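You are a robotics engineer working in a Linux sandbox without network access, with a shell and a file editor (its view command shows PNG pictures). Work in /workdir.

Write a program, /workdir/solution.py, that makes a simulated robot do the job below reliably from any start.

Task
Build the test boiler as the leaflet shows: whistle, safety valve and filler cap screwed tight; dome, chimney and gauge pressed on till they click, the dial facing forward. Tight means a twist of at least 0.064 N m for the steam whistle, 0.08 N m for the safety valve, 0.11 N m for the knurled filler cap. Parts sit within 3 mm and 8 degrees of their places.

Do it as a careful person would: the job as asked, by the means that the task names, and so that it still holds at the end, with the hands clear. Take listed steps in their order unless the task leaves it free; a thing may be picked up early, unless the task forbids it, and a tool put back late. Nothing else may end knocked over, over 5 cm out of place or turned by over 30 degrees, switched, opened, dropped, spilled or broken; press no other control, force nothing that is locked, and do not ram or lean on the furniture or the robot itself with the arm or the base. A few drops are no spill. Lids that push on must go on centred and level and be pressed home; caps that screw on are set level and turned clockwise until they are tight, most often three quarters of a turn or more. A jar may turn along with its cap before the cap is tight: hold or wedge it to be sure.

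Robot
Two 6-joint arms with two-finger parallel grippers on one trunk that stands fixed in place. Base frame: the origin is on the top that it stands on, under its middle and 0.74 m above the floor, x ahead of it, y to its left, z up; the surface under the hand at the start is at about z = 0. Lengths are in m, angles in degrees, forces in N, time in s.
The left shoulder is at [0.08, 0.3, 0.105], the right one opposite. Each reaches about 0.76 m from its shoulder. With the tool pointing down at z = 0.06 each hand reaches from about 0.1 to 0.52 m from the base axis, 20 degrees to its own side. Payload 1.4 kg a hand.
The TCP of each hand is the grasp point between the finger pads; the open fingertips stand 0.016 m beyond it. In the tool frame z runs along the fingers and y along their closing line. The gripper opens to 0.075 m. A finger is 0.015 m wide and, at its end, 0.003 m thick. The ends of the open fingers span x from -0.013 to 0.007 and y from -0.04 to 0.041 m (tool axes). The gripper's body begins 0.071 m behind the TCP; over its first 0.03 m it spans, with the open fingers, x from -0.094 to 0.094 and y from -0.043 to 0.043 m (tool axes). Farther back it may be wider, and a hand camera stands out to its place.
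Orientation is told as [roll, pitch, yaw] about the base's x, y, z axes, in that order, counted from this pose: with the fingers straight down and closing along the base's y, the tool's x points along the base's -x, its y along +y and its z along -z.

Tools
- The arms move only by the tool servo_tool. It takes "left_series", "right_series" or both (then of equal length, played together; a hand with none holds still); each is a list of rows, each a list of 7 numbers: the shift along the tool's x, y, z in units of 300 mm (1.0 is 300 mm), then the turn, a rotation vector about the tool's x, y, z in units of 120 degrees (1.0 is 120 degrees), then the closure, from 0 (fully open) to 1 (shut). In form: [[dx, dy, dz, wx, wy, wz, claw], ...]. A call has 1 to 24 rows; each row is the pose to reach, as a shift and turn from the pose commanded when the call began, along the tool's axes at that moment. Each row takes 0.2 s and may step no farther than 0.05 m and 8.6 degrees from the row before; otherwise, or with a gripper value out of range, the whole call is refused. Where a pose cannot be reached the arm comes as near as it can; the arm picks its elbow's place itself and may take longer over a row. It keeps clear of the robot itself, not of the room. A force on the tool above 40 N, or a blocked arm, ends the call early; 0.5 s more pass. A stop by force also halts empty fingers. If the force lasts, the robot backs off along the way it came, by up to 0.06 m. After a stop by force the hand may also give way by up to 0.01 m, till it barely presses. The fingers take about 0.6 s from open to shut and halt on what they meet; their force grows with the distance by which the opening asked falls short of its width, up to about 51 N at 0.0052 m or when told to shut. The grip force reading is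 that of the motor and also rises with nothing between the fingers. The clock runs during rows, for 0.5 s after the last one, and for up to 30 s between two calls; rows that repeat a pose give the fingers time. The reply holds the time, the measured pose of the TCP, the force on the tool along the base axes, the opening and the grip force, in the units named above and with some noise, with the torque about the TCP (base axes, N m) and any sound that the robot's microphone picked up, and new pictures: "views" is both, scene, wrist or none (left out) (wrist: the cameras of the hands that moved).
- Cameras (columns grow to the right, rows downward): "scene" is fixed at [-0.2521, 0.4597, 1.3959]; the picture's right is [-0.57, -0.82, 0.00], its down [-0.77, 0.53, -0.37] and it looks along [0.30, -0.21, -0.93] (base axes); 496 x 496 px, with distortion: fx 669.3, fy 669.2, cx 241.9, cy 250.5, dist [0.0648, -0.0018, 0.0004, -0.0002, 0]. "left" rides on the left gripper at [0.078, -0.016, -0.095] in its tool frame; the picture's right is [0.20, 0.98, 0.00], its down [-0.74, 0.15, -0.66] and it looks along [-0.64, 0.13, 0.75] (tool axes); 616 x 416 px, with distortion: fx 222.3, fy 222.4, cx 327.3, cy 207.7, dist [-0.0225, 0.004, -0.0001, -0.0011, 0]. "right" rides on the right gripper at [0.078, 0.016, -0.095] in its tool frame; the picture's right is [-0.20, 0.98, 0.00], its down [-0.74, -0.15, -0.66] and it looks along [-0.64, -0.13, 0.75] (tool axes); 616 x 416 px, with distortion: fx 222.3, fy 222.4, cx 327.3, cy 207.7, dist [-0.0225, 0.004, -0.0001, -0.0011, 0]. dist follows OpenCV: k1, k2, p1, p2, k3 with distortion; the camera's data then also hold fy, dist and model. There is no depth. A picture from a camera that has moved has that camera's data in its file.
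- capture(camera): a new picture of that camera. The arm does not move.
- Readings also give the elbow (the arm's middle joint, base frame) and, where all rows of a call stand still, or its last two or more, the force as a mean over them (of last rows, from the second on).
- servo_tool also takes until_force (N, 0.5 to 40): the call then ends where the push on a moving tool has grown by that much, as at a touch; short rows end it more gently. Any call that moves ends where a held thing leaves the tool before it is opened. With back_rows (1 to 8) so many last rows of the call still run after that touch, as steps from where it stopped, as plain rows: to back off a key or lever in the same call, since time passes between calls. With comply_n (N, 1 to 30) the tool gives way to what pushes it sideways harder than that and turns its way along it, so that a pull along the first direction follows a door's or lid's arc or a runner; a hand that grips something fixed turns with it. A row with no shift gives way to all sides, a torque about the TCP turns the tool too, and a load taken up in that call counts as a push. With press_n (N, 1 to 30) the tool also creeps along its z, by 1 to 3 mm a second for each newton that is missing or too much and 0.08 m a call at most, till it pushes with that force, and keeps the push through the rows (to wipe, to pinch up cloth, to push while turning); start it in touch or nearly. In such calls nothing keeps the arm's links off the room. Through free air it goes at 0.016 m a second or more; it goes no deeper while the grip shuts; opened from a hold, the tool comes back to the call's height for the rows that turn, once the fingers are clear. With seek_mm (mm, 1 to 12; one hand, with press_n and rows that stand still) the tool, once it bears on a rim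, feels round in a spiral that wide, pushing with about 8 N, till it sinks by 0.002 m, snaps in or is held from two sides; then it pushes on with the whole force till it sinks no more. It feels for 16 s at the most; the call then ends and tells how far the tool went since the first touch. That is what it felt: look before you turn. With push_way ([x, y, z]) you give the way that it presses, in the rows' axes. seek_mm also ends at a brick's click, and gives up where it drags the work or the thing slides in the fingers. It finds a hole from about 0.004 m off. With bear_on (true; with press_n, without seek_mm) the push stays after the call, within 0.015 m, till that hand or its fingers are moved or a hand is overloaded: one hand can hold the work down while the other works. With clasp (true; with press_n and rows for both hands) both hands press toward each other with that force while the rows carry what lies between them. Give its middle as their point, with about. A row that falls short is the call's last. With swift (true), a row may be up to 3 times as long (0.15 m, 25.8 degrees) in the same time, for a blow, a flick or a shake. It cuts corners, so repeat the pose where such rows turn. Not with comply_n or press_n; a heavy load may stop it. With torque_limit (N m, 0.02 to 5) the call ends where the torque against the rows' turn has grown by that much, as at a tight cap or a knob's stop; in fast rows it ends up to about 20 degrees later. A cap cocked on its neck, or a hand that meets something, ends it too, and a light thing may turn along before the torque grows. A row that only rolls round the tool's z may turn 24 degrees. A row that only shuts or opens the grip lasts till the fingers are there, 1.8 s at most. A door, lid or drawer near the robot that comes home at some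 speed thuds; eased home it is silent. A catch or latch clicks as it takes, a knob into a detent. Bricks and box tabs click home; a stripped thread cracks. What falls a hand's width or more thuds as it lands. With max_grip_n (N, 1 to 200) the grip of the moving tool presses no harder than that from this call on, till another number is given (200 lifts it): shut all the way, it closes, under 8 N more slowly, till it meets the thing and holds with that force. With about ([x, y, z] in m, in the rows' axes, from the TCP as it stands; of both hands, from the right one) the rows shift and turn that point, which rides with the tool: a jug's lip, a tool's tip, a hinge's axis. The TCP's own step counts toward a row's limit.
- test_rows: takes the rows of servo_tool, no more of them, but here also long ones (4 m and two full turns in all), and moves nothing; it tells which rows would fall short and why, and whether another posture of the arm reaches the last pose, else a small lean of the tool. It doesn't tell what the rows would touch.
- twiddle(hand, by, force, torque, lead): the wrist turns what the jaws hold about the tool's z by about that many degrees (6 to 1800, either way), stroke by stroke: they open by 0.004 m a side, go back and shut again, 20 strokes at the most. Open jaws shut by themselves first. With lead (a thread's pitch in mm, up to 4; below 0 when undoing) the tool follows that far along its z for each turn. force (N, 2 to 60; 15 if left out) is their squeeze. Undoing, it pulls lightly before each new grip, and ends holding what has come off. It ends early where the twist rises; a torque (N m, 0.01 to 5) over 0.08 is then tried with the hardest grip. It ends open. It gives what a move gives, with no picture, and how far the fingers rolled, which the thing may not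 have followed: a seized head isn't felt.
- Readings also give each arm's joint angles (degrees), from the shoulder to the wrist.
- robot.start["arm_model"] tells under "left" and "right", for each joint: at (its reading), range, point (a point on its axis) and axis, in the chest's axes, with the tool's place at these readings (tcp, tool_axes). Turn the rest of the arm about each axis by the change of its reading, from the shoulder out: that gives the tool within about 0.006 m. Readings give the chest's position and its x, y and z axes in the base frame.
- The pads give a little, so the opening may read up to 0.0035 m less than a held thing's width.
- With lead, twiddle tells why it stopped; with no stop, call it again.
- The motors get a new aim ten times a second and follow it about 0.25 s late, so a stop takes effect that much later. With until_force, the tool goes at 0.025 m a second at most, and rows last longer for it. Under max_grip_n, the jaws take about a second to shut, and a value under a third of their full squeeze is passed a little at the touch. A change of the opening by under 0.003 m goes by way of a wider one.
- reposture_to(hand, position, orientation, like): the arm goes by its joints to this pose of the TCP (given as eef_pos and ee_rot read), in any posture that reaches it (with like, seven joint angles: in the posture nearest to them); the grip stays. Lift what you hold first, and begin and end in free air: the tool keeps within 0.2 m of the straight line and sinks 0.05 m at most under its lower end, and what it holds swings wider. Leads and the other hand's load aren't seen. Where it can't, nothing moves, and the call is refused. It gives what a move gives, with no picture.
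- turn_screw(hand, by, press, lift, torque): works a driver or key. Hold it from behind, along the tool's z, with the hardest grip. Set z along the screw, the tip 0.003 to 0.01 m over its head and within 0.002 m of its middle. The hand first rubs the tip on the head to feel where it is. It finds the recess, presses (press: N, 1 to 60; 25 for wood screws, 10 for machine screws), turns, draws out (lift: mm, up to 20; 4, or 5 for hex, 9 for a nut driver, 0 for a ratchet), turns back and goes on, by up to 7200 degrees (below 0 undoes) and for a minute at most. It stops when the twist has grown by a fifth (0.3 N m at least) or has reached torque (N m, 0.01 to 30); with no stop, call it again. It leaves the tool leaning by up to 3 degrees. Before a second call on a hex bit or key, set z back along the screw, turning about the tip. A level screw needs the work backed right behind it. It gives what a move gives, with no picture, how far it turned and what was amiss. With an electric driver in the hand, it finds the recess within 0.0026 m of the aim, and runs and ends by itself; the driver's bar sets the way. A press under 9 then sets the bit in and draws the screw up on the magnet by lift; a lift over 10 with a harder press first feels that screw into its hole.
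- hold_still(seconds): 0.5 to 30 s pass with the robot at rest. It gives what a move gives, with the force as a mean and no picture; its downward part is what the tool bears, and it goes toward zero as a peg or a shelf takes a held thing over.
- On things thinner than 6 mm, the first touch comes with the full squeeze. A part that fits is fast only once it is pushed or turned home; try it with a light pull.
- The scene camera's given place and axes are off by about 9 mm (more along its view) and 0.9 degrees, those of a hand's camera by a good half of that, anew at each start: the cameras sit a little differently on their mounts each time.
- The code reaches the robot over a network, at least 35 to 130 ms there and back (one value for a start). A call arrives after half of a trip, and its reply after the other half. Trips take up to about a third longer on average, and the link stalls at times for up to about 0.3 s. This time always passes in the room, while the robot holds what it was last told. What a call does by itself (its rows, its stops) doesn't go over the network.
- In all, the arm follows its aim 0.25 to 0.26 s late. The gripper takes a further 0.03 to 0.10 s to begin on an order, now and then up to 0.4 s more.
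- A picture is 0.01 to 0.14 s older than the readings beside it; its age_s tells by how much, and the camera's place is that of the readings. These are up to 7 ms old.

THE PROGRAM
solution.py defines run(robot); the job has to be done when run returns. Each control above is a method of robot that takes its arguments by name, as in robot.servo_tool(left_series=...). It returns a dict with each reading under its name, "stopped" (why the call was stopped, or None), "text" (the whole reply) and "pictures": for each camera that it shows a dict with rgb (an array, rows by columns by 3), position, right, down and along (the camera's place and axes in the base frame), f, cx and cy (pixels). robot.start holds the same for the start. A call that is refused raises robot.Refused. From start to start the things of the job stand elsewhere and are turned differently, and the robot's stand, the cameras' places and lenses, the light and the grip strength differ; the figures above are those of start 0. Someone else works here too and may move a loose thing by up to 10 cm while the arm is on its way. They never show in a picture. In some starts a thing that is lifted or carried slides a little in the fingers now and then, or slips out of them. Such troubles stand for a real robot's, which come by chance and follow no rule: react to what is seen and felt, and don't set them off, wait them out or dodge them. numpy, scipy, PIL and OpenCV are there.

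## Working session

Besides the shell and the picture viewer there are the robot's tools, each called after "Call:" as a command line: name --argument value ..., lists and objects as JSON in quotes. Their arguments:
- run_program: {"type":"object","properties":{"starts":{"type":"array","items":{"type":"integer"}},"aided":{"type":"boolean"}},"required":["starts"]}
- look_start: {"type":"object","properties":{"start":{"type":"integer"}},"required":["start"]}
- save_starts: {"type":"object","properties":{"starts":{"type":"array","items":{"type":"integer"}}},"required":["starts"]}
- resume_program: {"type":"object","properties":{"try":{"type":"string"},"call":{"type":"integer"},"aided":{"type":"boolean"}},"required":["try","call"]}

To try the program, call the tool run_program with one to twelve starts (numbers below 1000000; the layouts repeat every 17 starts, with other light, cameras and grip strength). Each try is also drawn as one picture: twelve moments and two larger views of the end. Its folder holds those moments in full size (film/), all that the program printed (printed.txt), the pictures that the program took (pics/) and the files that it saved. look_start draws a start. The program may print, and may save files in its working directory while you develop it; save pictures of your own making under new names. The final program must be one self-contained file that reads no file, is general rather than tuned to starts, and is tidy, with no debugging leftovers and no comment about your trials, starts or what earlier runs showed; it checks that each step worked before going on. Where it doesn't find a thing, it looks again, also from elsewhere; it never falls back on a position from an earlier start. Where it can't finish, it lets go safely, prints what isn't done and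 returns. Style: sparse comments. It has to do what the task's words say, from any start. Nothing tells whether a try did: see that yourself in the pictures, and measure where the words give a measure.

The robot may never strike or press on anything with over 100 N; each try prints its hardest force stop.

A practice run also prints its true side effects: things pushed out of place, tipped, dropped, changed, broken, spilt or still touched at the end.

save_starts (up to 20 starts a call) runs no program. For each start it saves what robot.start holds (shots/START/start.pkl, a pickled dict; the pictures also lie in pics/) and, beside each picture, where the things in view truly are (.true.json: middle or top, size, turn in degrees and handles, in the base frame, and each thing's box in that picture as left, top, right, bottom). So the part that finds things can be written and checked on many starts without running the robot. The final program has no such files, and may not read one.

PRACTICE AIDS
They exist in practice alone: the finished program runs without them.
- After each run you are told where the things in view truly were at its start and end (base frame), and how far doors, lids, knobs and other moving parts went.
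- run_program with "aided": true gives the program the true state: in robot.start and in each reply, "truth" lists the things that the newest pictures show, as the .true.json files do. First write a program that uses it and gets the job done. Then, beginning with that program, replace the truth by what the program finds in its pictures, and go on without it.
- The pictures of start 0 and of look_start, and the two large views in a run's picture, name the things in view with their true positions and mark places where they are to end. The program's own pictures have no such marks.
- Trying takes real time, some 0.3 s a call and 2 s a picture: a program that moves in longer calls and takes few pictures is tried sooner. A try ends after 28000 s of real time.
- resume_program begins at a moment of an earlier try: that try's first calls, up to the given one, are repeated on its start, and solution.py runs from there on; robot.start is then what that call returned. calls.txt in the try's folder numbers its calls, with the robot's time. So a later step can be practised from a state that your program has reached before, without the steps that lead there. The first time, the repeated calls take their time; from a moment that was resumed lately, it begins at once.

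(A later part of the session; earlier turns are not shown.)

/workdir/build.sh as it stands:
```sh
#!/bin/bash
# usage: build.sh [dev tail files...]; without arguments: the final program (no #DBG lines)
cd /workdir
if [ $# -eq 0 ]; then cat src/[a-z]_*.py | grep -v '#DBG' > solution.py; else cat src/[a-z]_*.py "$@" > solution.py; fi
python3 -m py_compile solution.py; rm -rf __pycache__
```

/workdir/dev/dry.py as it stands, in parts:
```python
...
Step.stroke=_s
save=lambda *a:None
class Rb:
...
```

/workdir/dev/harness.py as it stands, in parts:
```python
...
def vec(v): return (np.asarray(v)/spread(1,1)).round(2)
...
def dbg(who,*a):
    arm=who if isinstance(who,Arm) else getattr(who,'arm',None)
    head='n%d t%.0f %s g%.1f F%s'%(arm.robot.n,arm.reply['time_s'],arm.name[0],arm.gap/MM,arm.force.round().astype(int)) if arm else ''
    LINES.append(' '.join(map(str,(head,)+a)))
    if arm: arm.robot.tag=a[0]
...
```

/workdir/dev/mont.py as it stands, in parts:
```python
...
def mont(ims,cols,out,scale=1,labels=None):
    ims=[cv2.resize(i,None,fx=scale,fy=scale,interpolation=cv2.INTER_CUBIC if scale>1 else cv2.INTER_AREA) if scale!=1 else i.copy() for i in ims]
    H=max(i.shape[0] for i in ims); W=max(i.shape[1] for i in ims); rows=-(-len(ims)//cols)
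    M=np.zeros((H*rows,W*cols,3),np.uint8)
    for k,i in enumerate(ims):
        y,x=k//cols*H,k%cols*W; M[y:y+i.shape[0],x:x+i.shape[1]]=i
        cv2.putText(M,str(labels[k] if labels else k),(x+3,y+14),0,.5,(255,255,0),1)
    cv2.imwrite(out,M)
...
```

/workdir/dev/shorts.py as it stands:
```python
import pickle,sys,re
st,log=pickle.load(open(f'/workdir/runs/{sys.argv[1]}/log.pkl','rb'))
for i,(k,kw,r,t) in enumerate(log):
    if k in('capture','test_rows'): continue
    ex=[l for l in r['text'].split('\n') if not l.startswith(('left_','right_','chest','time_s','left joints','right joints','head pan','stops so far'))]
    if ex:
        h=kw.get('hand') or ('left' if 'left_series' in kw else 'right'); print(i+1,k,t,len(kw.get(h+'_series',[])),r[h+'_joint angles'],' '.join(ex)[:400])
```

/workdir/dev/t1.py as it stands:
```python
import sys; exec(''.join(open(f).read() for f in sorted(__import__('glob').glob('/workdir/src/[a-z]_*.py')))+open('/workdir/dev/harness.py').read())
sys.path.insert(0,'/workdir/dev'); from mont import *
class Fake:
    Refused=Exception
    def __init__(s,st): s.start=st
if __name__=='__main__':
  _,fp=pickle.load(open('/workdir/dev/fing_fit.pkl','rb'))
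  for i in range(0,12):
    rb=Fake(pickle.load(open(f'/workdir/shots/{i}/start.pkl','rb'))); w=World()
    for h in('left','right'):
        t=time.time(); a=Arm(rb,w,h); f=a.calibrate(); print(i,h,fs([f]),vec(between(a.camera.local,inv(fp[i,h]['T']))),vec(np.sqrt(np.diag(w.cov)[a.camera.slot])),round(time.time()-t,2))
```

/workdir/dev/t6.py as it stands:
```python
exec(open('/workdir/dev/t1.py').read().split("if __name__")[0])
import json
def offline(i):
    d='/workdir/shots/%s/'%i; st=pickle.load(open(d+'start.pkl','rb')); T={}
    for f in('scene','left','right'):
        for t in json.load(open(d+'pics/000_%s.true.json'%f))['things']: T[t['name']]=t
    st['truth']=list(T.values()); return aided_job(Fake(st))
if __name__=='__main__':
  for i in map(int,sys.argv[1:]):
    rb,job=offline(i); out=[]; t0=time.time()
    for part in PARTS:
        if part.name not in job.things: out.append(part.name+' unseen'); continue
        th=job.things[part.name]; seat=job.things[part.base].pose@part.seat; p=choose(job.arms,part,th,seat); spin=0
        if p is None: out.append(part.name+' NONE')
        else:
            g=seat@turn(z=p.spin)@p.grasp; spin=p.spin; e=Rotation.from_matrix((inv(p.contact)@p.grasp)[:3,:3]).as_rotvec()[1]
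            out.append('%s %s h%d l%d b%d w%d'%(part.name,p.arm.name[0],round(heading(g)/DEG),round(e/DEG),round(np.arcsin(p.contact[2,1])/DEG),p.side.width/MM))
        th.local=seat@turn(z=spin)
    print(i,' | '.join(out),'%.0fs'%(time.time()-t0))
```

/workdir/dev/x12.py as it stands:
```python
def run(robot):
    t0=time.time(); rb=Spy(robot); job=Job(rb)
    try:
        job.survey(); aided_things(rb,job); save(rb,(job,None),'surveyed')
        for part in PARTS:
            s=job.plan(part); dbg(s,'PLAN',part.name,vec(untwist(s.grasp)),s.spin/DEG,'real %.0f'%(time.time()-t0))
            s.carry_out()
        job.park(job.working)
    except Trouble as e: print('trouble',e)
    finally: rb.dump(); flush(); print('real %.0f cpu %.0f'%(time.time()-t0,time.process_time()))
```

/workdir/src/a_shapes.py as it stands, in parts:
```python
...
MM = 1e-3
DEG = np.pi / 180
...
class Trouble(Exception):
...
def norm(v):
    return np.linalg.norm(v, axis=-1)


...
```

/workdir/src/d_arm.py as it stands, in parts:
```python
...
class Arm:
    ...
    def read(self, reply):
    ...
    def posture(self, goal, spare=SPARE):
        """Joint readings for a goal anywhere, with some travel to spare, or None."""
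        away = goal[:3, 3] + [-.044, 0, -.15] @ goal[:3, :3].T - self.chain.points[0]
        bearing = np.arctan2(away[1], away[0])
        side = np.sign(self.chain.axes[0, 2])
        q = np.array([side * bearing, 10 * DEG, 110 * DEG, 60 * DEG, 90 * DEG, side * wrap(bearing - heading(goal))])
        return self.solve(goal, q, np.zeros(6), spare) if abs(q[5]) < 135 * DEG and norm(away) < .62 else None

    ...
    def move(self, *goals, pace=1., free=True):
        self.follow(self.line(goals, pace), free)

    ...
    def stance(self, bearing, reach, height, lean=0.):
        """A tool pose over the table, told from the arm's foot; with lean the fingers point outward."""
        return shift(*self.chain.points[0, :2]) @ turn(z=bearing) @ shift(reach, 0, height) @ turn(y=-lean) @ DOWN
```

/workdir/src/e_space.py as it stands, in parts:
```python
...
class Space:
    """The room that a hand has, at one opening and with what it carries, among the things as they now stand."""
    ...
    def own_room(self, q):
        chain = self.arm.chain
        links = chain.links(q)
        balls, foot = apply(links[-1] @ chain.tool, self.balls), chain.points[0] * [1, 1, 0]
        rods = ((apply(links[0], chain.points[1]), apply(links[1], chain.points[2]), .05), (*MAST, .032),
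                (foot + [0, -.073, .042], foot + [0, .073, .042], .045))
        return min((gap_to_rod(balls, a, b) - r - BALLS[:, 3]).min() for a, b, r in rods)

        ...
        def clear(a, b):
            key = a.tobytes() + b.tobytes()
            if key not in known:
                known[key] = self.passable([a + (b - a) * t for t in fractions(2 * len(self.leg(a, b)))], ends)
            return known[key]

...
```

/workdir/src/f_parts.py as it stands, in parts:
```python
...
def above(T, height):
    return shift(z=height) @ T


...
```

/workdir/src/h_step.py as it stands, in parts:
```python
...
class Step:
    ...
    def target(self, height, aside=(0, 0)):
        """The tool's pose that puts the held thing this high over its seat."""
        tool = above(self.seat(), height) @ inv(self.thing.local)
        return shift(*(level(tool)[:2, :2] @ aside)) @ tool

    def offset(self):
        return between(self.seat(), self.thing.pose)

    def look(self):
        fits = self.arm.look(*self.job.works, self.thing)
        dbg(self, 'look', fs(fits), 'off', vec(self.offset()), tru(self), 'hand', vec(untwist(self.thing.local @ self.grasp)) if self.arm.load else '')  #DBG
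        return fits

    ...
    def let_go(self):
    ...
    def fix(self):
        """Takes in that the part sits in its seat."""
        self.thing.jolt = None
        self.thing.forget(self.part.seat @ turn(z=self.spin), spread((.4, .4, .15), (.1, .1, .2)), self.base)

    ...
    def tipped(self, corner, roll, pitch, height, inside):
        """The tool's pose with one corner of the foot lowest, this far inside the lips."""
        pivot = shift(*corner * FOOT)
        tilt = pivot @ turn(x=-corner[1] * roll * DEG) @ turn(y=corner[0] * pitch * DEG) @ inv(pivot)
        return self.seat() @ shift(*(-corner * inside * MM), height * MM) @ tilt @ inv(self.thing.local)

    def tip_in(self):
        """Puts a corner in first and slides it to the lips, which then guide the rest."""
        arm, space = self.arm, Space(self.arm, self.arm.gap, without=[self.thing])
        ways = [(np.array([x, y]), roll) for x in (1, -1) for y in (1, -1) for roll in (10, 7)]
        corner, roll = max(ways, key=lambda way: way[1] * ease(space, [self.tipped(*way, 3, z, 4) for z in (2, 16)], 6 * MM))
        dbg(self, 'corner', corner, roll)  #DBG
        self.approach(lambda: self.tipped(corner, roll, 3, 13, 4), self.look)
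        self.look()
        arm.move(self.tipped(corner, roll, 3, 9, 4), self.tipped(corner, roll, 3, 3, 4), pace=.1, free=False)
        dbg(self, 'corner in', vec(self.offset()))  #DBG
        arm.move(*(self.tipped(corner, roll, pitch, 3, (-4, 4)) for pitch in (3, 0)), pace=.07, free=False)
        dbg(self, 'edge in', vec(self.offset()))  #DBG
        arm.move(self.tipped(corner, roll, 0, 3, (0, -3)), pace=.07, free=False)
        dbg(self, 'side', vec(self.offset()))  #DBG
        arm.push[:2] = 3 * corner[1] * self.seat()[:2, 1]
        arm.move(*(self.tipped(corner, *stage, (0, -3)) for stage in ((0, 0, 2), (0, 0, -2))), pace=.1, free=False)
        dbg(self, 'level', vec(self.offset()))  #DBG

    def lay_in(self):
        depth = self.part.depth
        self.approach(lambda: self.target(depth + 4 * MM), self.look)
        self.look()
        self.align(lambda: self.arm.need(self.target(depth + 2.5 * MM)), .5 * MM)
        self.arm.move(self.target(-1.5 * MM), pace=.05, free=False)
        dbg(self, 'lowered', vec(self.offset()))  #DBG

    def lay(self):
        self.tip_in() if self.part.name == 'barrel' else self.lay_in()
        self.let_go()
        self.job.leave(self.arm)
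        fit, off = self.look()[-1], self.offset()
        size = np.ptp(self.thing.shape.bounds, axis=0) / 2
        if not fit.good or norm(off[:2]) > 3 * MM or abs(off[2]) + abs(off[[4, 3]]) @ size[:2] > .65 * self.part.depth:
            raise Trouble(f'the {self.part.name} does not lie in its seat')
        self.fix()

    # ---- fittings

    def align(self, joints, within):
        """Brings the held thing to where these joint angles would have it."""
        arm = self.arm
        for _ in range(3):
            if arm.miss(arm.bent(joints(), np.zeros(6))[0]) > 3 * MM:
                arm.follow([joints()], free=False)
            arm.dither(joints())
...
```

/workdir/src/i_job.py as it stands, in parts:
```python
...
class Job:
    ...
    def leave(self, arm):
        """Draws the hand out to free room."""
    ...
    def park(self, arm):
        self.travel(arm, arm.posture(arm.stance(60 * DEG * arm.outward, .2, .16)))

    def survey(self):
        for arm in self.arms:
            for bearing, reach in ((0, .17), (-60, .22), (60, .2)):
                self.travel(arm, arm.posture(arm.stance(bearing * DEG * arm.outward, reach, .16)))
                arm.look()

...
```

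```bash
cd /workdir; cat > /tmp/g.py <<'E'
exec(open('/workdir/dev/t6.py').read().split("if __name__=='__main__':")[0])
rb,job=offline(0); arm=job.arms[0]; job.things.clear(); sp=Space(arm,.075)
for lean in (-10,0,5,10,20):
  row=[]
  for r in (.13,.15,.17,.2,.22,.26,.3):
    z=max([z for z in np.arange(.08,.3,.005) if arm.posture(arm.stance(0,r,z,lean*DEG)) is not None and sp.own_room(arm.posture(arm.stance(0,r,z,lean*DEG)))>.01] or [0]); row.append('%.2f:%.3f'%(r,z))
  print(lean,row)
for b in (-90,-75,-60,0,60,75,90): print(b,[(r,round(sp.own_room(arm.posture(arm.stance(b*DEG,r,.14)))/MM)) for r in (.15,.17,.2,.22,.26) if arm.posture(arm.stance(b*DEG,r,.14)) is not None])
E
python3 /tmp/g.py
```

```text
-10 ['0.13:0.120', '0.15:0.125', '0.17:0.125', '0.20:0.130', '0.22:0.125', '0.26:0.120', '0.30:0.100']
0 ['0.13:0.140', '0.15:0.150', '0.17:0.155', '0.20:0.160', '0.22:0.160', '0.26:0.160', '0.30:0.150']
5 ['0.13:0.155', '0.15:0.160', '0.17:0.170', '0.20:0.175', '0.22:0.180', '0.26:0.180', '0.30:0.175']
10 ['0.13:0.165', '0.15:0.175', '0.17:0.185', '0.20:0.195', '0.22:0.195', '0.26:0.200', '0.30:0.195']
20 ['0.13:0.195', '0.15:0.205', '0.17:0.215', '0.20:0.230', '0.22:0.235', '0.26:0.240', '0.30:0.245']
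-90 [(0.15, 30), (0.17, 29), (0.2, 11), (0.22, 4), (0.26, 10)]
-75 [(0.15, 30), (0.17, 37), (0.2, 48), (0.22, 55), (0.26, 67)]
-60 [(0.15, 30), (0.17, 37), (0.2, 48), (0.22, 55), (0.26, 67)]
0 [(0.15, 30), (0.17, 37), (0.2, 48), (0.22, 55), (0.26, 67)]
60 [(0.15, 30), (0.17, 37), (0.2, 48), (0.22, 55), (0.26, 67)]
75 [(0.15, 30), (0.17, 37), (0.2, 48), (0.22, 55), (0.26, 67)]
90 [(0.15, 30), (0.17, 37), (0.2, 48), (0.22, 55), (0.26, 67)]
```

```bash
cd /workdir; sed -i 's/arm.outward, .2, .16)/arm.outward, .2, .15)/; s/arm.outward, reach, .16)/arm.outward, reach, .15)/' src/i_job.py; ./build.sh dev/harness.py dev/x12.py; export OMP_NUM_THREADS=1 OPENBLAS_NUM_THREADS=1; (python3 dev/dry.py 0 1 > /tmp/o1 2>&1 & python3 dev/dry.py 5 10 >/tmp/o2 2>&1; wait); cat /tmp/o1 /tmp/o2 | tail -30
```

```text
trouble the barrel does not lie in its seat
real 5 cpu 5
0 dry ok t104 pics 24 ['corner [-1 -1] 7'] | n47 t55 l g37.0 F[ 0  0 -1] PLAN barrel [  0.     1.55  41.9
trouble the barrel does not lie in its seat
real 5 cpu 10
1 dry ok t105 pics 24 ['corner [-1 -1] 7'] | n47 t56 l g37.0 F[0 0 0] PLAN barrel [  0.     1.55  41.96 1
trouble the barrel does not lie in its seat
real 4 cpu 4
5 dry ok t96 pics 23 ['corner [1 1] 10'] | n48 t59 r g37.0 F[ 0 -1  0] PLAN barrel [  0.    0.   42.2 1
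trouble the barrel does not lie in its seat
real 4 cpu 8
10 dry ok t96 pics 23 ['corner [1 1] 10'] | n49 t59 r g37.0 F[ 0 -1  0] PLAN barrel [  0.    0.   42.2 1
```

```bash
cd /workdir; python3 - <<'E'
import sys; sys.path.insert(0,'/workdir/dev'); from ed import *
sub('dev/dry.py',"save=lambda","""_lg=Step.let_go
def _l(s):
    s.arm.push=np.array([0,0,s.part.weight]); s.arm.move(s.target(0),free=False); _lg(s)
Step.let_go=_l
save=lambda""")
E
export OMP_NUM_THREADS=1 OPENBLAS_NUM_THREADS=1; (python3 dev/dry.py 0 1 > /tmp/o1 2>&1 & python3 dev/dry.py 5 10 >/tmp/o2 2>&1; wait); cat /tmp/o1 /tmp/o2 | tail -30
```

```text
trouble the barrel does not lie in its seat
real 5 cpu 6
0 dry ok t105 pics 24 ['corner [-1 -1] 7'] | n48 t56 l g37.0 F[ 0  0 -1] PLAN barrel [  0.     1.55  41.9
trouble the barrel does not lie in its seat
real 5 cpu 11
1 dry ok t106 pics 24 ['corner [-1 -1] 7'] | n48 t57 l g37.0 F[0 0 0] PLAN barrel [  0.     1.55  41.96 1
trouble the barrel does not lie in its seat
real 4 cpu 5
5 dry ok t98 pics 23 ['corner [1 1] 10'] | n49 t60 r g37.0 F[ 0 -1  0] PLAN barrel [  0.    0.   42.2 1
trouble the barrel does not lie in its seat
real 5 cpu 9
10 dry ok t98 pics 23 ['corner [1 1] 10'] | n50 t60 r g37.0 F[ 0 -1  0] PLAN barrel [  0.    0.   42.2 1
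```

```bash
cd /workdir; tail -12 /tmp/dbg.txt | cut -c1-200
```

```text
n58 t71 l g74.0 F[0 0 0] sight [0.50 n100 s1.0] [-0.   -0.02 -0.07  0.    0.    0.  ] err[ 0.  -0.2 -0. ] tilt0
n60 t72 l g55.0 F[0 0 0] held [0.50 n100 s1.0] [ 0.    0.   -0.08  0.    0.    0.  ] err[-0.  -0.2  0. ] tilt0 swell 0.000
n61 t74 l g55.0 F[0 0 0] corner [-1 -1] 7
n65 t79 l g55.0 F[0 0 0] travelled [0.  0.5 1.1 0.  1.9 0.2]
n66 t79 l g55.0 F[0 0 0] look [0.50 n100 s1.0] [0.50 n100 s1.0] off [21.18 -2.81 46.93 13.77 -5.35  0.14] err[ -33.8 -307.5   77.7] tilt0 hand [ 0.    0.   -0.08  0.    0.    0.  ]
n68 t82 l g55.0 F[0 0 0] look [0.50 n100 s1.0] [0.50 n100 s1.0] off [ 9.35 -1.27 33.09  7.18 -4.72 -0.01] err[ -28.  -296.    64.7] tilt0 hand [ 0.    0.   -0.08  0.    0.    0.  ]
n70 t84 l g55.0 F[0 0 0] look [0.50 n100 s1.0] [0.50 n100 s1.0] off [ 4.23  2.62 21.5   6.89 -3.31 -0.1 ] err[ -23.9 -291.8   53.2] tilt0 hand [ 0.    0.   -0.08  0.    0.    0.  ]
n71 t85 l g55.0 F[0 0 0] corner in [ 3.78  2.92 10.79  6.89 -3.12 -0.12]
n72 t89 l g55.0 F[0 0 0] edge in [-4.95  3.81  6.64  7.    0.08 -0.11]
n73 t91 l g55.0 F[0 0 0] side [-1.2  -8.37  6.87  5.81 -0.    0.09]
n74 t94 l g55.0 F[0 0 0] level [ -4.21 -30.03   3.38  -5.8    0.41  -0.28]
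n80 t106 l g63.0 F[0 0 0] look [0.50 n100 s1.0] [0.50 n100 s1.0] off [-2.7  -4.64  1.34 -1.    0.4  -0.2 ] err[ -26.  -287.4   33.3] tilt0 hand 
```

```bash
cd /workdir; python3 - <<'E'
import sys; sys.path.insert(0,'/workdir/dev'); from ed import *
sub('dev/dry.py',"save=lambda","Arm.strain=lambda s,q:np.zeros(6)\nsave=lambda")
cut('src/h_step.py',"    def lay(self):","    # ---- fittings",'''    def lies_home(self, slack):
        off, size = self.offset(), np.ptp(self.thing.shape.bounds, axis=0) / 2
        return norm(off[:2]) < 3 * MM + 2 * slack and off[2] + abs(off[[4, 3]]) @ size[:2] < .65 * self.part.depth + slack

    def lay(self):
        arm = self.arm
        for _ in range(3):
            self.tip_in() if self.part.name == 'barrel' else self.lay_in()
            self.look()
            arm.push[:2] = 0
            if self.lies_home(MM):
                break
            arm.move(above(arm.pose, self.part.depth + 6 * MM), pace=.2, free=False)
        else:
            raise Trouble(f'the {self.part.name} does not go in')
        self.let_go()
        self.job.leave(arm)
        if not (self.look()[-1].good and self.lies_home(0)):
            raise Trouble(f'the {self.part.name} does not lie in its seat')
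        self.fix()

''')
sub('src/h_step.py',"""        arm.move(*(self.tipped(corner, *stage, (0, -3)) for stage in ((0, 0, 2), (0, 0, -2))), pace=.1, free=False)
        dbg(self, 'level', vec(self.offset()))  #DBG
""","""        arm.move(*(self.tipped(corner, 0, 0, height, 0) for height in (2, -1)), pace=.1, free=False)
        dbg(self, 'level', vec(self.offset()))  #DBG
        arm.push[:2] = 0
        arm.move(self.target(-1.5 * MM), pace=.1, free=False)
""")
sub('src/h_step.py',"""            self.look()
            arm.push[:2] = 0
""","""            self.look()
""")
E
./build.sh dev/harness.py dev/x12.py; export OMP_NUM_THREADS=1 OPENBLAS_NUM_THREADS=1; (python3 dev/dry.py 0 1 > /tmp/o1 2>&1 & python3 dev/dry.py 5 10 >/tmp/o2 2>&1; wait); cat /tmp/o1 /tmp/o2 | tail -30
```

```text
real 36 cpu 36
0 dry ok t801 pics 93 ['corner [-1 -1] 7', 'sweep 17 47 127', 'sweep -33 47 127', 'sweep -18 62 142'] | n442 t759 l g28.6 F[ 0  0 -1] PLAN gauge [ -1.91   0.    39.
real 36 cpu 72
1 dry ok t807 pics 93 ['corner [-1 -1] 7', 'sweep 17 47 127', 'sweep -33 47 127', 'sweep 27 107 187'] | n446 t23 r g75.0 F[-1  1  0] PLAN gauge [   3.76   -0.     3
real 39 cpu 39
5 dry ok t806 pics 92 ['corner [1 1] 10', 'sweep 42 122 202', 'sweep 42 62 172', 'sweep 27 47 147'] | n444 t763 r g28.6 F[ 0 -1  0] PLAN gauge [   4.47   -0.     
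real 36 cpu 75
10 dry ok t816 pics 92 ['corner [1 1] 10', 'sweep 57 137 217', 'sweep 37 107 167', 'sweep 42 62 162'] | n446 t770 r g28.6 F[ 0 -1  0] PLAN gauge [   4.2    -3.76   
```

Call:
run_program --starts '[34,35,37,39,41,44,48,50]' --aided true

```text
start 34: the program ran to its end; ended at 44 s after 26 calls; force stops 0; side effects: none; picture: runs/026_start34/film.png
truly, at the start (base frame, m): ceramic burner middle [0.133, 0.445, 0.012], turned -90.0 degrees; copper boiler barrel middle [0.207, 0.495, 0.042], turned -90.0 degrees; steam whistle middle [0.141, -0.021, 0.024], turned -95.0 degrees; safety valve middle [0.136, -0.087, 0.02], turned -95.0 degrees; knurled filler cap middle [0.131, -0.153, 0.014], turned -95.0 degrees; brass steam dome middle [0.217, -0.027, 0.018], turned -95.0 degrees; black chimney middle [0.211, -0.093, 0.04], turned -95.0 degrees; pressure gauge middle [0.206, -0.159, 0.027], turned -95.0 degrees; boiler leaflet middle [0.427, 0.205, 0.133], turned -90.0 degrees; boiler firebox middle [0.185, 0.195, 0.03], turned -90.0 degrees; shallow cream tray middle [0.175, 0.495, 0.007], turned -90.0 degrees; shallow white tray middle [0.174, -0.09, 0.007], turned -95.0 degrees; yellow duster middle [0.562, 0.524, 0.019], its own corners [[0.654, 0.587, 0.015], [0.647, 0.48, 0.003], [0.454, 0.465, 0.005], [0.603, 0.625, 0.015]], 30% lying open; blue sock middle [0.4, 0.669, 0.003], its own corners (two of the hem, then the upper outer ends) [[0.219, 0.713, 0.006], [0.394, 0.585, 0.002], [0.594, 0.684, 0.003], [0.557, 0.75, 0.006]], the middle of its top edge [0.372, 0.681, 0.002], 100% lying open
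truly, at the end (base frame, m): ceramic burner middle [0.133, 0.445, 0.012], turned -90.0 degrees; copper boiler barrel middle [0.207, 0.495, 0.042], turned -90.0 degrees; steam whistle middle [0.141, -0.021, 0.024], turned -95.0 degrees; safety valve middle [0.136, -0.087, 0.02], turned -95.0 degrees; knurled filler cap middle [0.131, -0.153, 0.014], turned -95.0 degrees; brass steam dome middle [0.217, -0.027, 0.018], turned -95.0 degrees; black chimney middle [0.211, -0.093, 0.04], turned -95.0 degrees; pressure gauge middle [0.206, -0.159, 0.027], turned -95.0 degrees; shallow cream tray middle [0.175, 0.495, 0.007], turned -90.0 degrees; boiler firebox middle [0.185, 0.195, 0.03], turned -90.0 degrees; shallow white tray middle [0.174, -0.09, 0.007], turned -95.0 degrees; blue sock middle [0.4, 0.669, 0.003], its own corners (two of the hem, then the upper outer ends) [[0.219, 0.713, 0.006], [0.394, 0.585, 0.002], [0.594, 0.684, 0.003], [0.557, 0.75, 0.006]], the middle of its top edge [0.372, 0.681, 0.002], 100% lying open; boiler leaflet middle [0.427, 0.205, 0.133], turned -90.0 degrees; yellow duster middle [0.562, 0.524, 0.019], its own corners [[0.654, 0.587, 0.015], [0.647, 0.48, 0.003], [0.454, 0.465, 0.005], [0.603, 0.625, 0.015]], 30% lying open; blue sock middle [0.4, 0.786, 0.003], its own corners (two of the hem, then the upper outer ends) [[0.219, 0.83, 0.006], [0.394, 0.702, 0.002], [0.594, 0.801, 0.003], [0.557, 0.867, 0.006]], the middle of its top edge [0.372, 0.798, 0.002], 100% lying open
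trouble the right arm is held up on its way
real 34 cpu 2

start 35: the program ran to its end; ended at 42 s after 26 calls; force stops 0; side effects: none; picture: runs/026_start35/film.png
truly, at the start (base frame, m): ceramic burner middle [0.133, 0.445, 0.012], turned -90.0 degrees; copper boiler barrel middle [0.207, 0.495, 0.042], turned -90.0 degrees; steam whistle middle [0.137, -0.039, 0.024], turned -90.0 degrees; safety valve middle [0.137, -0.105, 0.02], turned -90.0 degrees; knurled filler cap middle [0.137, -0.171, 0.014], turned -90.0 degrees; brass steam dome middle [0.213, -0.039, 0.018], turned -90.0 degrees; black chimney middle [0.213, -0.105, 0.04], turned -90.0 degrees; pressure gauge middle [0.213, -0.171, 0.027], turned -90.0 degrees; boiler leaflet middle [0.452, 0.172, 0.133], turned -80.0 degrees; boiler firebox middle [0.185, 0.195, 0.03], turned -90.0 degrees; shallow cream tray middle [0.175, 0.495, 0.007], turned -90.0 degrees; shallow white tray middle [0.175, -0.105, 0.007], turned -90.0 degrees; yellow duster middle [0.562, 0.524, 0.019], its own corners [[0.654, 0.587, 0.015], [0.647, 0.48, 0.003], [0.454, 0.465, 0.005], [0.603, 0.625, 0.015]], 30% lying open; blue sock middle [0.4, 0.669, 0.003], its own corners (two of the hem, then the upper outer ends) [[0.219, 0.713, 0.006], [0.394, 0.585, 0.002], [0.594, 0.684, 0.003], [0.557, 0.75, 0.006]], the middle of its top edge [0.372, 0.681, 0.002], 100% lying open
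truly, at the end (base frame, m): ceramic burner middle [0.133, 0.445, 0.012], turned -90.0 degrees; copper boiler barrel middle [0.207, 0.495, 0.042], turned -90.0 degrees; steam whistle middle [0.137, -0.039, 0.024], turned -90.0 degrees; safety valve middle [0.137, -0.105, 0.02], turned -90.0 degrees; knurled filler cap middle [0.137, -0.171, 0.014], turned -90.0 degrees; brass steam dome middle [0.213, -0.039, 0.018], turned -90.0 degrees; black chimney middle [0.213, -0.105, 0.04], turned -90.0 degrees; pressure gauge middle [0.213, -0.171, 0.027], turned -90.0 degrees; shallow cream tray middle [0.175, 0.495, 0.007], turned -90.0 degrees; boiler firebox middle [0.185, 0.195, 0.03], turned -90.0 degrees; shallow white tray middle [0.175, -0.105, 0.007], turned -90.0 degrees; blue sock middle [0.4, 0.669, 0.003], its own corners (two of the hem, then the upper outer ends) [[0.219, 0.713, 0.006], [0.394, 0.585, 0.002], [0.594, 0.684, 0.003], [0.557, 0.75, 0.006]], the middle of its top edge [0.372, 0.681, 0.002], 100% lying open; blue sock middle [0.4, 0.786, 0.003], its own corners (two of the hem, then the upper outer ends) [[0.219, 0.83, 0.006], [0.394, 0.702, 0.002], [0.594, 0.801, 0.003], [0.557, 0.867, 0.006]], the middle of its top edge [0.372, 0.798, 0.002], 100% lying open; yellow duster middle [0.562, 0.524, 0.019], its own corners [[0.654, 0.587, 0.015], [0.647, 0.48, 0.003], [0.454, 0.465, 0.005], [0.603, 0.625, 0.015]], 30% lying open; boiler leaflet middle [0.452, 0.172, 0.133], turned -80.0 degrees
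trouble the right arm is held up on its way
real 31 cpu 2

start 37: the program ran to its end; ended at 43 s after 26 calls; force stops 0; side effects: none; picture: runs/026_start37/film.png
truly, at the start (base frame, m): ceramic burner middle [0.133, 0.445, 0.012], turned -90.0 degrees; copper boiler barrel middle [0.207, 0.495, 0.042], turned -90.0 degrees; steam whistle middle [0.137, -0.039, 0.024], turned -90.0 degrees; safety valve middle [0.137, -0.105, 0.02], turned -90.0 degrees; knurled filler cap middle [0.137, -0.171, 0.014], turned -90.0 degrees; brass steam dome middle [0.213, -0.039, 0.018], turned -90.0 degrees; black chimney middle [0.213, -0.105, 0.04], turned -90.0 degrees; pressure gauge middle [0.213, -0.171, 0.027], turned -90.0 degrees; boiler leaflet middle [0.405, 0.199, 0.133], turned -88.0 degrees; boiler firebox middle [0.185, 0.195, 0.03], turned -90.0 degrees; shallow cream tray middle [0.175, 0.495, 0.007], turned -90.0 degrees; shallow white tray middle [0.175, -0.105, 0.007], turned -90.0 degrees; yellow duster middle [0.562, 0.524, 0.019], its own corners [[0.654, 0.587, 0.015], [0.647, 0.48, 0.003], [0.454, 0.465, 0.005], [0.603, 0.625, 0.015]], 30% lying open; blue sock middle [0.4, 0.669, 0.003], its own corners (two of the hem, then the upper outer ends) [[0.219, 0.713, 0.006], [0.394, 0.585, 0.002], [0.594, 0.684, 0.003], [0.557, 0.75, 0.006]], the middle of its top edge [0.372, 0.681, 0.002], 100% lying open
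truly, at the end (base frame, m): ceramic burner middle [0.133, 0.445, 0.012], turned -90.0 degrees; copper boiler barrel middle [0.207, 0.495, 0.042], turned -90.0 degrees; steam whistle middle [0.137, -0.039, 0.024], turned -90.0 degrees; safety valve middle [0.137, -0.105, 0.02], turned -90.0 degrees; knurled filler cap middle [0.137, -0.171, 0.014], turned -90.0 degrees; brass steam dome middle [0.213, -0.039, 0.018], turned -90.0 degrees; black chimney middle [0.213, -0.105, 0.04], turned -90.0 degrees; pressure gauge middle [0.213, -0.171, 0.027], turned -90.0 degrees; shallow cream tray middle [0.175, 0.495, 0.007], turned -90.0 degrees; boiler firebox middle [0.185, 0.195, 0.03], turned -90.0 degrees; shallow white tray middle [0.175, -0.105, 0.007], turned -90.0 degrees; blue sock middle [0.4, 0.669, 0.003], its own corners (two of the hem, then the upper outer ends) [[0.219, 0.713, 0.006], [0.394, 0.585, 0.002], [0.594, 0.684, 0.003], [0.557, 0.75, 0.006]], the middle of its top edge [0.372, 0.681, 0.002], 100% lying open; boiler leaflet middle [0.405, 0.199, 0.133], turned -88.0 degrees; blue sock middle [0.4, 0.786, 0.003], its own corners (two of the hem, then the upper outer ends) [[0.219, 0.83, 0.006], [0.394, 0.702, 0.002], [0.594, 0.801, 0.003], [0.557, 0.867, 0.006]], the middle of its top edge [0.372, 0.798, 0.002], 100% lying open; yellow duster middle [0.562, 0.524, 0.019], its own corners [[0.654, 0.587, 0.015], [0.647, 0.48, 0.003], [0.454, 0.465, 0.005], [0.603, 0.625, 0.015]], 30% lying open
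trouble the right arm is held up on its way
real 32 cpu 2

start 39: the simulator could not run this start; take another

start 41: the simulator could not run this start; take another

start 44: the program ran to its end; ended at 91 s after 56 calls; force stops 0; side effects: none; picture: runs/026_start44/film.png
truly, at the start (base frame, m): ceramic burner middle [0.133, 0.045, 0.012], turned -90.0 degrees; copper boiler barrel middle [0.207, 0.095, 0.042], turned -90.0 degrees; steam whistle middle [0.145, -0.462, 0.024], turned -96.0 degrees; safety valve middle [0.139, -0.527, 0.02], turned -96.0 degrees; knurled filler cap middle [0.132, -0.593, 0.014], turned -96.0 degrees; brass steam dome middle [0.221, -0.469, 0.018], turned -96.0 degrees; black chimney middle [0.214, -0.535, 0.04], turned -96.0 degrees; pressure gauge middle [0.208, -0.601, 0.027], turned -96.0 degrees; blue sock middle [0.4, 0.269, 0.003], its own corners (two of the hem, then the upper outer ends) [[0.219, 0.313, 0.006], [0.394, 0.185, 0.002], [0.594, 0.284, 0.003], [0.557, 0.35, 0.006]], the middle of its top edge [0.372, 0.281, 0.002], 100% lying open; blue sock middle [0.4, 0.386, 0.003], its own corners (two of the hem, then the upper outer ends) [[0.219, 0.43, 0.006], [0.394, 0.302, 0.002], [0.594, 0.401, 0.003], [0.557, 0.467, 0.006]], the middle of its top edge [0.372, 0.398, 0.002], 100% lying open; shallow white tray middle [0.176, -0.531, 0.007], turned -96.0 degrees; yellow duster middle [0.562, 0.124, 0.019], its own corners [[0.654, 0.187, 0.015], [0.647, 0.08, 0.003], [0.454, 0.065, 0.005], [0.603, 0.225, 0.015]], 30% lying open; shallow cream tray middle [0.175, 0.095, 0.007], turned -90.0 degrees; boiler firebox middle [0.185, -0.205, 0.03], turned -90.0 degrees
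truly, at the end (base frame, m): ceramic burner middle [0.185, -0.195, 0.02], turned -90.0 degrees; copper boiler barrel middle [0.207, 0.095, 0.042], turned -90.0 degrees; steam whistle middle [0.145, -0.462, 0.024], turned -96.0 degrees; safety valve middle [0.139, -0.527, 0.02], turned -96.0 degrees; knurled filler cap middle [0.132, -0.593, 0.014], turned -96.0 degrees; boiler firebox middle [0.185, -0.205, 0.03], turned -90.0 degrees; boiler leaflet middle [0.441, -0.243, 0.133], turned -104.0 degrees; shallow cream tray middle [0.175, 0.095, 0.007], turned -90.0 degrees; blue sock middle [0.4, 0.386, 0.003], its own corners (two of the hem, then the upper outer ends) [[0.219, 0.43, 0.006], [0.394, 0.302, 0.002], [0.594, 0.401, 0.003], [0.557, 0.467, 0.006]], the middle of its top edge [0.372, 0.398, 0.002], 100% lying open; shallow white tray middle [0.176, -0.531, 0.007], turned -96.0 degrees; blue sock middle [0.4, 0.269, 0.003], its own corners (two of the hem, then the upper outer ends) [[0.219, 0.313, 0.006], [0.394, 0.185, 0.002], [0.594, 0.284, 0.003], [0.557, 0.35, 0.006]], the middle of its top edge [0.372, 0.281, 0.002], 100% lying open
trouble the burner does not lie in its seat
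real 85 cpu 12

start 48: the program ran to its end; ended at 42 s after 27 calls; force stops 0; side effects: none; picture: runs/026_start48/film.png
truly, at the start (base frame, m): ceramic burner middle [0.133, 0.445, 0.012], turned -90.0 degrees; copper boiler barrel middle [0.207, 0.495, 0.042], turned -90.0 degrees; steam whistle middle [0.136, -0.063, 0.024], turned -91.0 degrees; safety valve middle [0.135, -0.129, 0.02], turned -91.0 degrees; knurled filler cap middle [0.135, -0.195, 0.014], turned -91.0 degrees; brass steam dome middle [0.212, -0.063, 0.018], turned -91.0 degrees; black chimney middle [0.211, -0.129, 0.04], turned -91.0 degrees; pressure gauge middle [0.21, -0.195, 0.027], turned -91.0 degrees; boiler leaflet middle [0.441, 0.172, 0.133], turned -82.0 degrees; boiler firebox middle [0.185, 0.195, 0.03], turned -90.0 degrees; shallow cream tray middle [0.175, 0.495, 0.007], turned -90.0 degrees; shallow white tray middle [0.173, -0.129, 0.007], turned -91.0 degrees; yellow duster middle [0.562, 0.524, 0.019], its own corners [[0.654, 0.587, 0.015], [0.647, 0.48, 0.003], [0.454, 0.465, 0.005], [0.603, 0.625, 0.015]], 30% lying open; blue sock middle [0.4, 0.669, 0.003], its own corners (two of the hem, then the upper outer ends) [[0.219, 0.713, 0.006], [0.394, 0.585, 0.002], [0.594, 0.684, 0.003], [0.557, 0.75, 0.006]], the middle of its top edge [0.372, 0.681, 0.002], 100% lying open
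truly, at the end (base frame, m): ceramic burner middle [0.133, 0.445, 0.012], turned -90.0 degrees; copper boiler barrel middle [0.207, 0.495, 0.042], turned -90.0 degrees; steam whistle middle [0.136, -0.063, 0.024], turned -91.0 degrees; safety valve middle [0.135, -0.129, 0.02], turned -91.0 degrees; knurled filler cap middle [0.135, -0.195, 0.014], turned -91.0 degrees; brass steam dome middle [0.212, -0.063, 0.018], turned -91.0 degrees; black chimney middle [0.211, -0.129, 0.04], turned -91.0 degrees; pressure gauge middle [0.21, -0.195, 0.027], turned -91.0 degrees; shallow cream tray middle [0.175, 0.495, 0.007], turned -90.0 degrees; boiler firebox middle [0.185, 0.195, 0.03], turned -90.0 degrees; shallow white tray middle [0.173, -0.129, 0.007], turned -91.0 degrees; blue sock middle [0.4, 0.669, 0.003], its own corners (two of the hem, then the upper outer ends) [[0.219, 0.713, 0.006], [0.394, 0.585, 0.002], [0.594, 0.684, 0.003], [0.557, 0.75, 0.006]], the middle of its top edge [0.372, 0.681, 0.002], 100% lying open; boiler leaflet middle [0.441, 0.172, 0.133], turned -82.0 degrees; yellow duster middle [0.562, 0.524, 0.019], its own corners [[0.654, 0.587, 0.015], [0.647, 0.48, 0.003], [0.454, 0.465, 0.005], [0.603, 0.625, 0.015]], 30% lying open; blue sock middle [0.4, 0.786, 0.003], its own corners (two of the hem, then the upper outer ends) [[0.219, 0.83, 0.006], [0.394, 0.702, 0.002], [0.594, 0.801, 0.003], [0.557, 0.867, 0.006]], the middle of its top edge [0.372, 0.798, 0.002], 100% lying open
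trouble the right arm is held up on its way
real 32 cpu 2

start 50: the program ran to its end; ended at 44 s after 26 calls; force stops 0; side effects: none; picture: runs/026_start50/film.png
truly, at the start (base frame, m): ceramic burner middle [0.133, 0.445, 0.012], turned -90.0 degrees; copper boiler barrel middle [0.207, 0.495, 0.042], turned -90.0 degrees; steam whistle middle [0.152, -0.01, 0.024], turned -101.0 degrees; safety valve middle [0.14, -0.075, 0.02], turned -101.0 degrees; knurled filler cap middle [0.127, -0.139, 0.014], turned -101.0 degrees; brass steam dome middle [0.227, -0.025, 0.018], turned -101.0 degrees; black chimney middle [0.214, -0.089, 0.04], turned -101.0 degrees; pressure gauge middle [0.202, -0.154, 0.027], turned -101.0 degrees; boiler leaflet middle [0.429, 0.171, 0.133], turned -98.0 degrees; boiler firebox middle [0.185, 0.195, 0.03], turned -90.0 degrees; shallow cream tray middle [0.175, 0.495, 0.007], turned -90.0 degrees; shallow white tray middle [0.177, -0.082, 0.007], turned -101.0 degrees; yellow duster middle [0.562, 0.524, 0.019], its own corners [[0.654, 0.587, 0.015], [0.647, 0.48, 0.003], [0.454, 0.465, 0.005], [0.603, 0.625, 0.015]], 30% lying open; blue sock middle [0.4, 0.669, 0.003], its own corners (two of the hem, then the upper outer ends) [[0.219, 0.713, 0.006], [0.394, 0.585, 0.002], [0.594, 0.684, 0.003], [0.557, 0.75, 0.006]], the middle of its top edge [0.372, 0.681, 0.002], 100% lying open
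truly, at the end (base frame, m): ceramic burner middle [0.133, 0.445, 0.012], turned -90.0 degrees; copper boiler barrel middle [0.207, 0.495, 0.042], turned -90.0 degrees; steam whistle middle [0.152, -0.01, 0.024], turned -101.0 degrees; safety valve middle [0.14, -0.075, 0.02], turned -101.0 degrees; knurled filler cap middle [0.127, -0.139, 0.014], turned -101.0 degrees; brass steam dome middle [0.227, -0.025, 0.018], turned -101.0 degrees; black chimney middle [0.214, -0.089, 0.04], turned -101.0 degrees; pressure gauge middle [0.202, -0.154, 0.027], turned -101.0 degrees; shallow cream tray middle [0.175, 0.495, 0.007], turned -90.0 degrees; boiler firebox middle [0.185, 0.195, 0.03], turned -90.0 degrees; blue sock middle [0.4, 0.669, 0.003], its own corners (two of the hem, then the upper outer ends) [[0.219, 0.713, 0.006], [0.394, 0.585, 0.002], [0.594, 0.684, 0.003], [0.557, 0.75, 0.006]], the middle of its top edge [0.372, 0.681, 0.002], 100% lying open; shallow white tray middle [0.177, -0.082, 0.007], turned -101.0 degrees; boiler leaflet middle [0.429, 0.171, 0.133], turned -98.0 degrees; blue sock middle [0.4, 0.786, 0.003], its own corners (two of the hem, then the upper outer ends) [[0.219, 0.83, 0.006], [0.394, 0.702, 0.002], [0.594, 0.801, 0.003], [0.557, 0.867, 0.006]], the middle of its top edge [0.372, 0.798, 0.002], 100% lying open; yellow duster middle [0.562, 0.524, 0.019], its own corners [[0.654, 0.587, 0.015], [0.647, 0.48, 0.003], [0.454, 0.465, 0.005], [0.603, 0.625, 0.015]], 30% lying open
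trouble the right arm is held up on its way
real 33 cpu 2
```

```bash
cd /workdir; cut -c1-330 runs/026_start34/dbg.txt | tail -8; cut -c1-250 runs/026_start44/dbg.txt | tail -24; python3 dev/shorts.py 026_start34 | cut -c1-200 | head -4; grep -n "" runs/026_start34/calls.txt | sed -n 10,26p | cut -c1-120
```

```text
n2 t3 l g74.9 F[ 2 -1  1] travelled [ 0.2 -0.1 -0.  -0.3  0.2  0.3]
n5 t7 l g74.9 F[-1  2 -2] travelled [ 0.1 -0.  -0.2  0.2 -0.2 -1.6]
n9 t13 l g74.9 F[1 1 1] travelled [-0.8 -0.5  0.1 -0.   0.2  1.1]
n12 t16 r g75.0 F[2 0 2] travelled [ 0.5 -0.3 -0.1 -0.1  0.2  0.3]
n15 t20 r g75.0 F[-1 -2 -1] travelled [-0.  -0.4  0.1 -0.2 -0.3 -0. ]
n19 t25 r g74.9 F[4 5 1] STOP ['the right forearm leant on something, up to 46 N', 'hardest press of base, trunk or arm so far: 45 N', 'stopped in row 3 (right hand): the arm was blocked (forearm on something outside); the commanded pose is now the measured one']
n22 t32 r g74.9 F[6 8 0] STOP ['the right forearm leant on something, up to 46 N', 'hardest press of base, trunk or arm so far: 45 N', 'stopped in row 4 (right hand): the arm was blocked (forearm on something outside); the commanded pose is now the measured one']
n25 t39 r g74.9 F[0 1 0] STOP ['the right forearm leant on something, up to 56 N', 'hardest press of base, trunk or arm so far: 56 N', 'stopped in row 4 (right hand): the arm was blocked (forearm on something outside); the commanded pose is now the measured one']
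n16 t21 r g75.2 F[ 0 -2 -1] travelled [-0.  -0.3 -0.3  0.1  0.2 -0.1]
n20 t27 r g75.2 F[ 2 -3  1] travelled [ 0.3 -0.4  0.3 -0.3 -1.5  0.3]
checkpoint surveyed call 21
n21 t27 r g75.2 F[ 2 -3  1] PLAN burner [  0.    0.   23.5 180.   -0.    0. ] 0.0 real 23
n26 t39 r g48.1 F[-2 -4 -1] travelled [-0.6  0.3 -0.1  0.2  0.6  0.2]
n27 t39 r g48.1 F[-2 -4 -1] sight [0.40 n612 s1.3 g0.01] [ -1.34 -12.4   45.55   0.79  -0.31  -2.78] err[ 0.5 -0.   0. ] tilt0
n29 t42 r g48.1 F[ 0 -1  2] sight [0.40 n682 s1.1 g0.00] [-4.13  5.26 12.98 -1.17 -1.01 -1.02] err[ 0.5 -0.   0. ] tilt0
n31 t44 r g48.1 F[0 1 2] sight [0.42 n655 s1.4 g0.09 JOLT] [-1.86  6.14  0.38 -1.39 -0.56 -0.34] err[-2.8  1.4  0.1] tilt0
n34 t51 r g48.1 F[0 0 0] sight [0.43 n719 s2.2 g0.02] [ 0.65  3.18 -1.93 -0.49 -0.11 -0.13] err[-2.   1.5  0.1] tilt0
n36 t53 r g29.4 F[ 0 -2  0] held [0.42 n672 s1.0] [ 1.08 -0.14 -2.31 -0.19 -0.45  0.  ] err[-1.7  1.6  0.1] tilt0 swell 0.003
checkpoint burner_held call 37
n40 t62 r g29.4 F[0 0 2] travelled [-0.2 -1.1  0.3 -0.2 -0.3 -0. ]
n41 t62 r g29.4 F[0 0 2] look [0.55 n978 s2.6] [0.48 n670 s0.6 g-0.00] off [-0.71  1.94 27.46  0.85  0.72 -1.27] err[-0.2  1.  -0.5] tilt1 hand [ 1.2  -0.13 -2.5  -0.19 -0.21  0.02]
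n43 t64 r g29.4 F[1 1 1] look [0.55 n1014 s2.3] [0.49 n670 s0.6 g-0.01] off [ 0.85 -0.32 22.38 -0.06 -0.24 -0.27] err[-0.3  1.6 -0.6] tilt2 hand [ 1.28 -0.12 -2.58 -0.19 -0.2   0.02]
n45 t67 r g29.4 F[ 0 -1  1] look [0.52 n1026 s1.9] [0.48 n670 s0.8 g-0.00] off [ 0.86 -0.54  8.01  0.06 -0.08 -0.06] err[ 0.5  1.5 -1. ] tilt2 hand [ 1.32 -0.12 -2.63 -0.19 -0.18  0.02]
n47 t73 r g29.4 F[ 1 -1 -1] look [0.53 n982 s2.5] [0.49 n669 s0.8 g0.00] off [ 0.28 -1.26  6.96 -0.23 -0.1  -0.  ] err[-0.2  0.1 -0. ] tilt2 hand [ 1.4  -0.11 -2.74 -0.19 -0.13  0.02]
n47 t73 r g29.4 F[ 1 -1 -1] align [-0.28  1.26  0.15  0.23  0.1   0.  ]
n49 t79 r g29.4 F[-1  1 -1] look [0.51 n1003 s1.1] [0.49 n670 s0.7 g-0.00] off [-0.47  0.37  7.75 -0.01  0.14  0.19] err[ 0.4  0.8 -0.2] tilt2 hand [ 1.4  -0.11 -2.75 -0.19 -0.12  0.03]
n49 t79 r g29.4 F[-1  1 -1] align [ 0.47 -0.37 -0.65  0.01 -0.14 -0.19]
n51 t84 r g29.4 F[0 0 0] look [0.52 n1009 s2.1] [0.47 n669 s0.8 g0.00] off [-0.33 -0.01  7.17  0.04  0.17 -0.19] err[-0.   0.7  0.2] tilt2 hand [ 1.45 -0.1  -2.78 -0.19 -0.12  0.03]
n51 t84 r g29.4 F[0 0 0] align [ 0.33  0.01 -0.07 -0.04 -0.17  0.19]
n52 t87 r g29.4 F[-1  2  9] lowered [-0.46  0.56  2.78  0.1   0.11  0.12]
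n53 t87 r g29.4 F[-1  2  9] look [0.51 n1001 s2.8] [0.48 n670 s1.0 g-0.00] off [-0.3  -0.13  3.17  0.02  0.11  0.07] err[-0.1  0.7 -0.8] tilt2 hand [ 1.53 -0.09 -2.92 -0.19 -0.1   0.03]
n56 t91 r g37.5 F[ 0  1 -2] look [0.52 n1100 s2.7] [0.48 n627 s3.8 g0.06] off [ 1.67 -0.61  3.02 -0.35 -0.11 -0.02] err[-0.6 -1.3  3. ] tilt0 hand 
18 servo_tool travelled 17 [-30.5, -5.1, 0.0, 104.0, 81.6, 88.3, 0.4] the right forearm leant on something, up to 35 N hardest press of base, trunk or arm so far: 35 N
19 servo_tool travelled 7 [-30.4, -5.0, 0.0, 104.0, 81.5, 88.1, 0.4] the right forearm leant on something, up to 46 N hardest press of base, trunk or arm so far: 45 N stopped in row 3 (right hand): th
20 servo_tool STOP 23 [-30.0, -5.0, 0.0, 104.2, 81.6, 88.2, 0.4] the right forearm leant on something, up to 23 N hardest press of base, trunk or arm so far: 45 N
22 servo_tool STOP 8 [-30.8, -5.2, 0.0, 104.3, 81.5, 88.4, 0.3] the right forearm leant on something, up to 46 N hardest press of base, trunk or arm so far: 45 N stopped in row 4 (right hand): the arm
10:10 13.3 s capture
11:11 13.4 s test_rows
12:12 16.1 s servo_tool
13:13 16.2 s capture
14:14 16.4 s test_rows
15:15 19.9 s servo_tool
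16:16 20.0 s capture
17:17 20.2 s test_rows
18:18 24.3 s servo_tool
19:19 25.3 s servo_tool
20:20 30.6 s servo_tool
21:21 30.8 s test_rows
22:22 32.1 s servo_tool
23:23 37.4 s servo_tool
24:24 37.6 s test_rows
25:25 38.9 s servo_tool
26:26 44.2 s servo_tool
```

```bash
cd /workdir; ls runs/026_start34/pics runs/026_start34/film | tr '\n' ' '; python3 - <<'E'
import sys,cv2,glob; sys.path.insert(0,'dev'); from mont import *
f=sorted(glob.glob('runs/026_start34/pics/*_left.png'))[1:]+sorted(glob.glob('runs/026_start34/pics/*_right.png'))
ims=[cv2.imread(x)[::-1,::-1] for x in f]; ims=[cv2.resize(i,None,fx=.75,fy=.75,interpolation=cv2.INTER_AREA) for i in ims]
mont(ims,3,'v/a.png',labels=[x[-13:-4] for x in f])
E
```

```text
runs/026_start34/film: 00_0s.png 01_7s.png 02_7s.png 03_13s.png 04_20s.png 05_25s.png 06_25s.png 07_31s.png 08_37s.png 09_44s.png 10_44s.png 11_44s.png  runs/026_start34/pics: 000_left.json 000_left.png 000_right.json 000_right.png 000_scene.json 000_scene.png 003_left.json 003_left.png 007_left.json 007_left.png 012_left.json 012_left.png 015_right.json 015_right.png 019_right.json 019_right.png 
```

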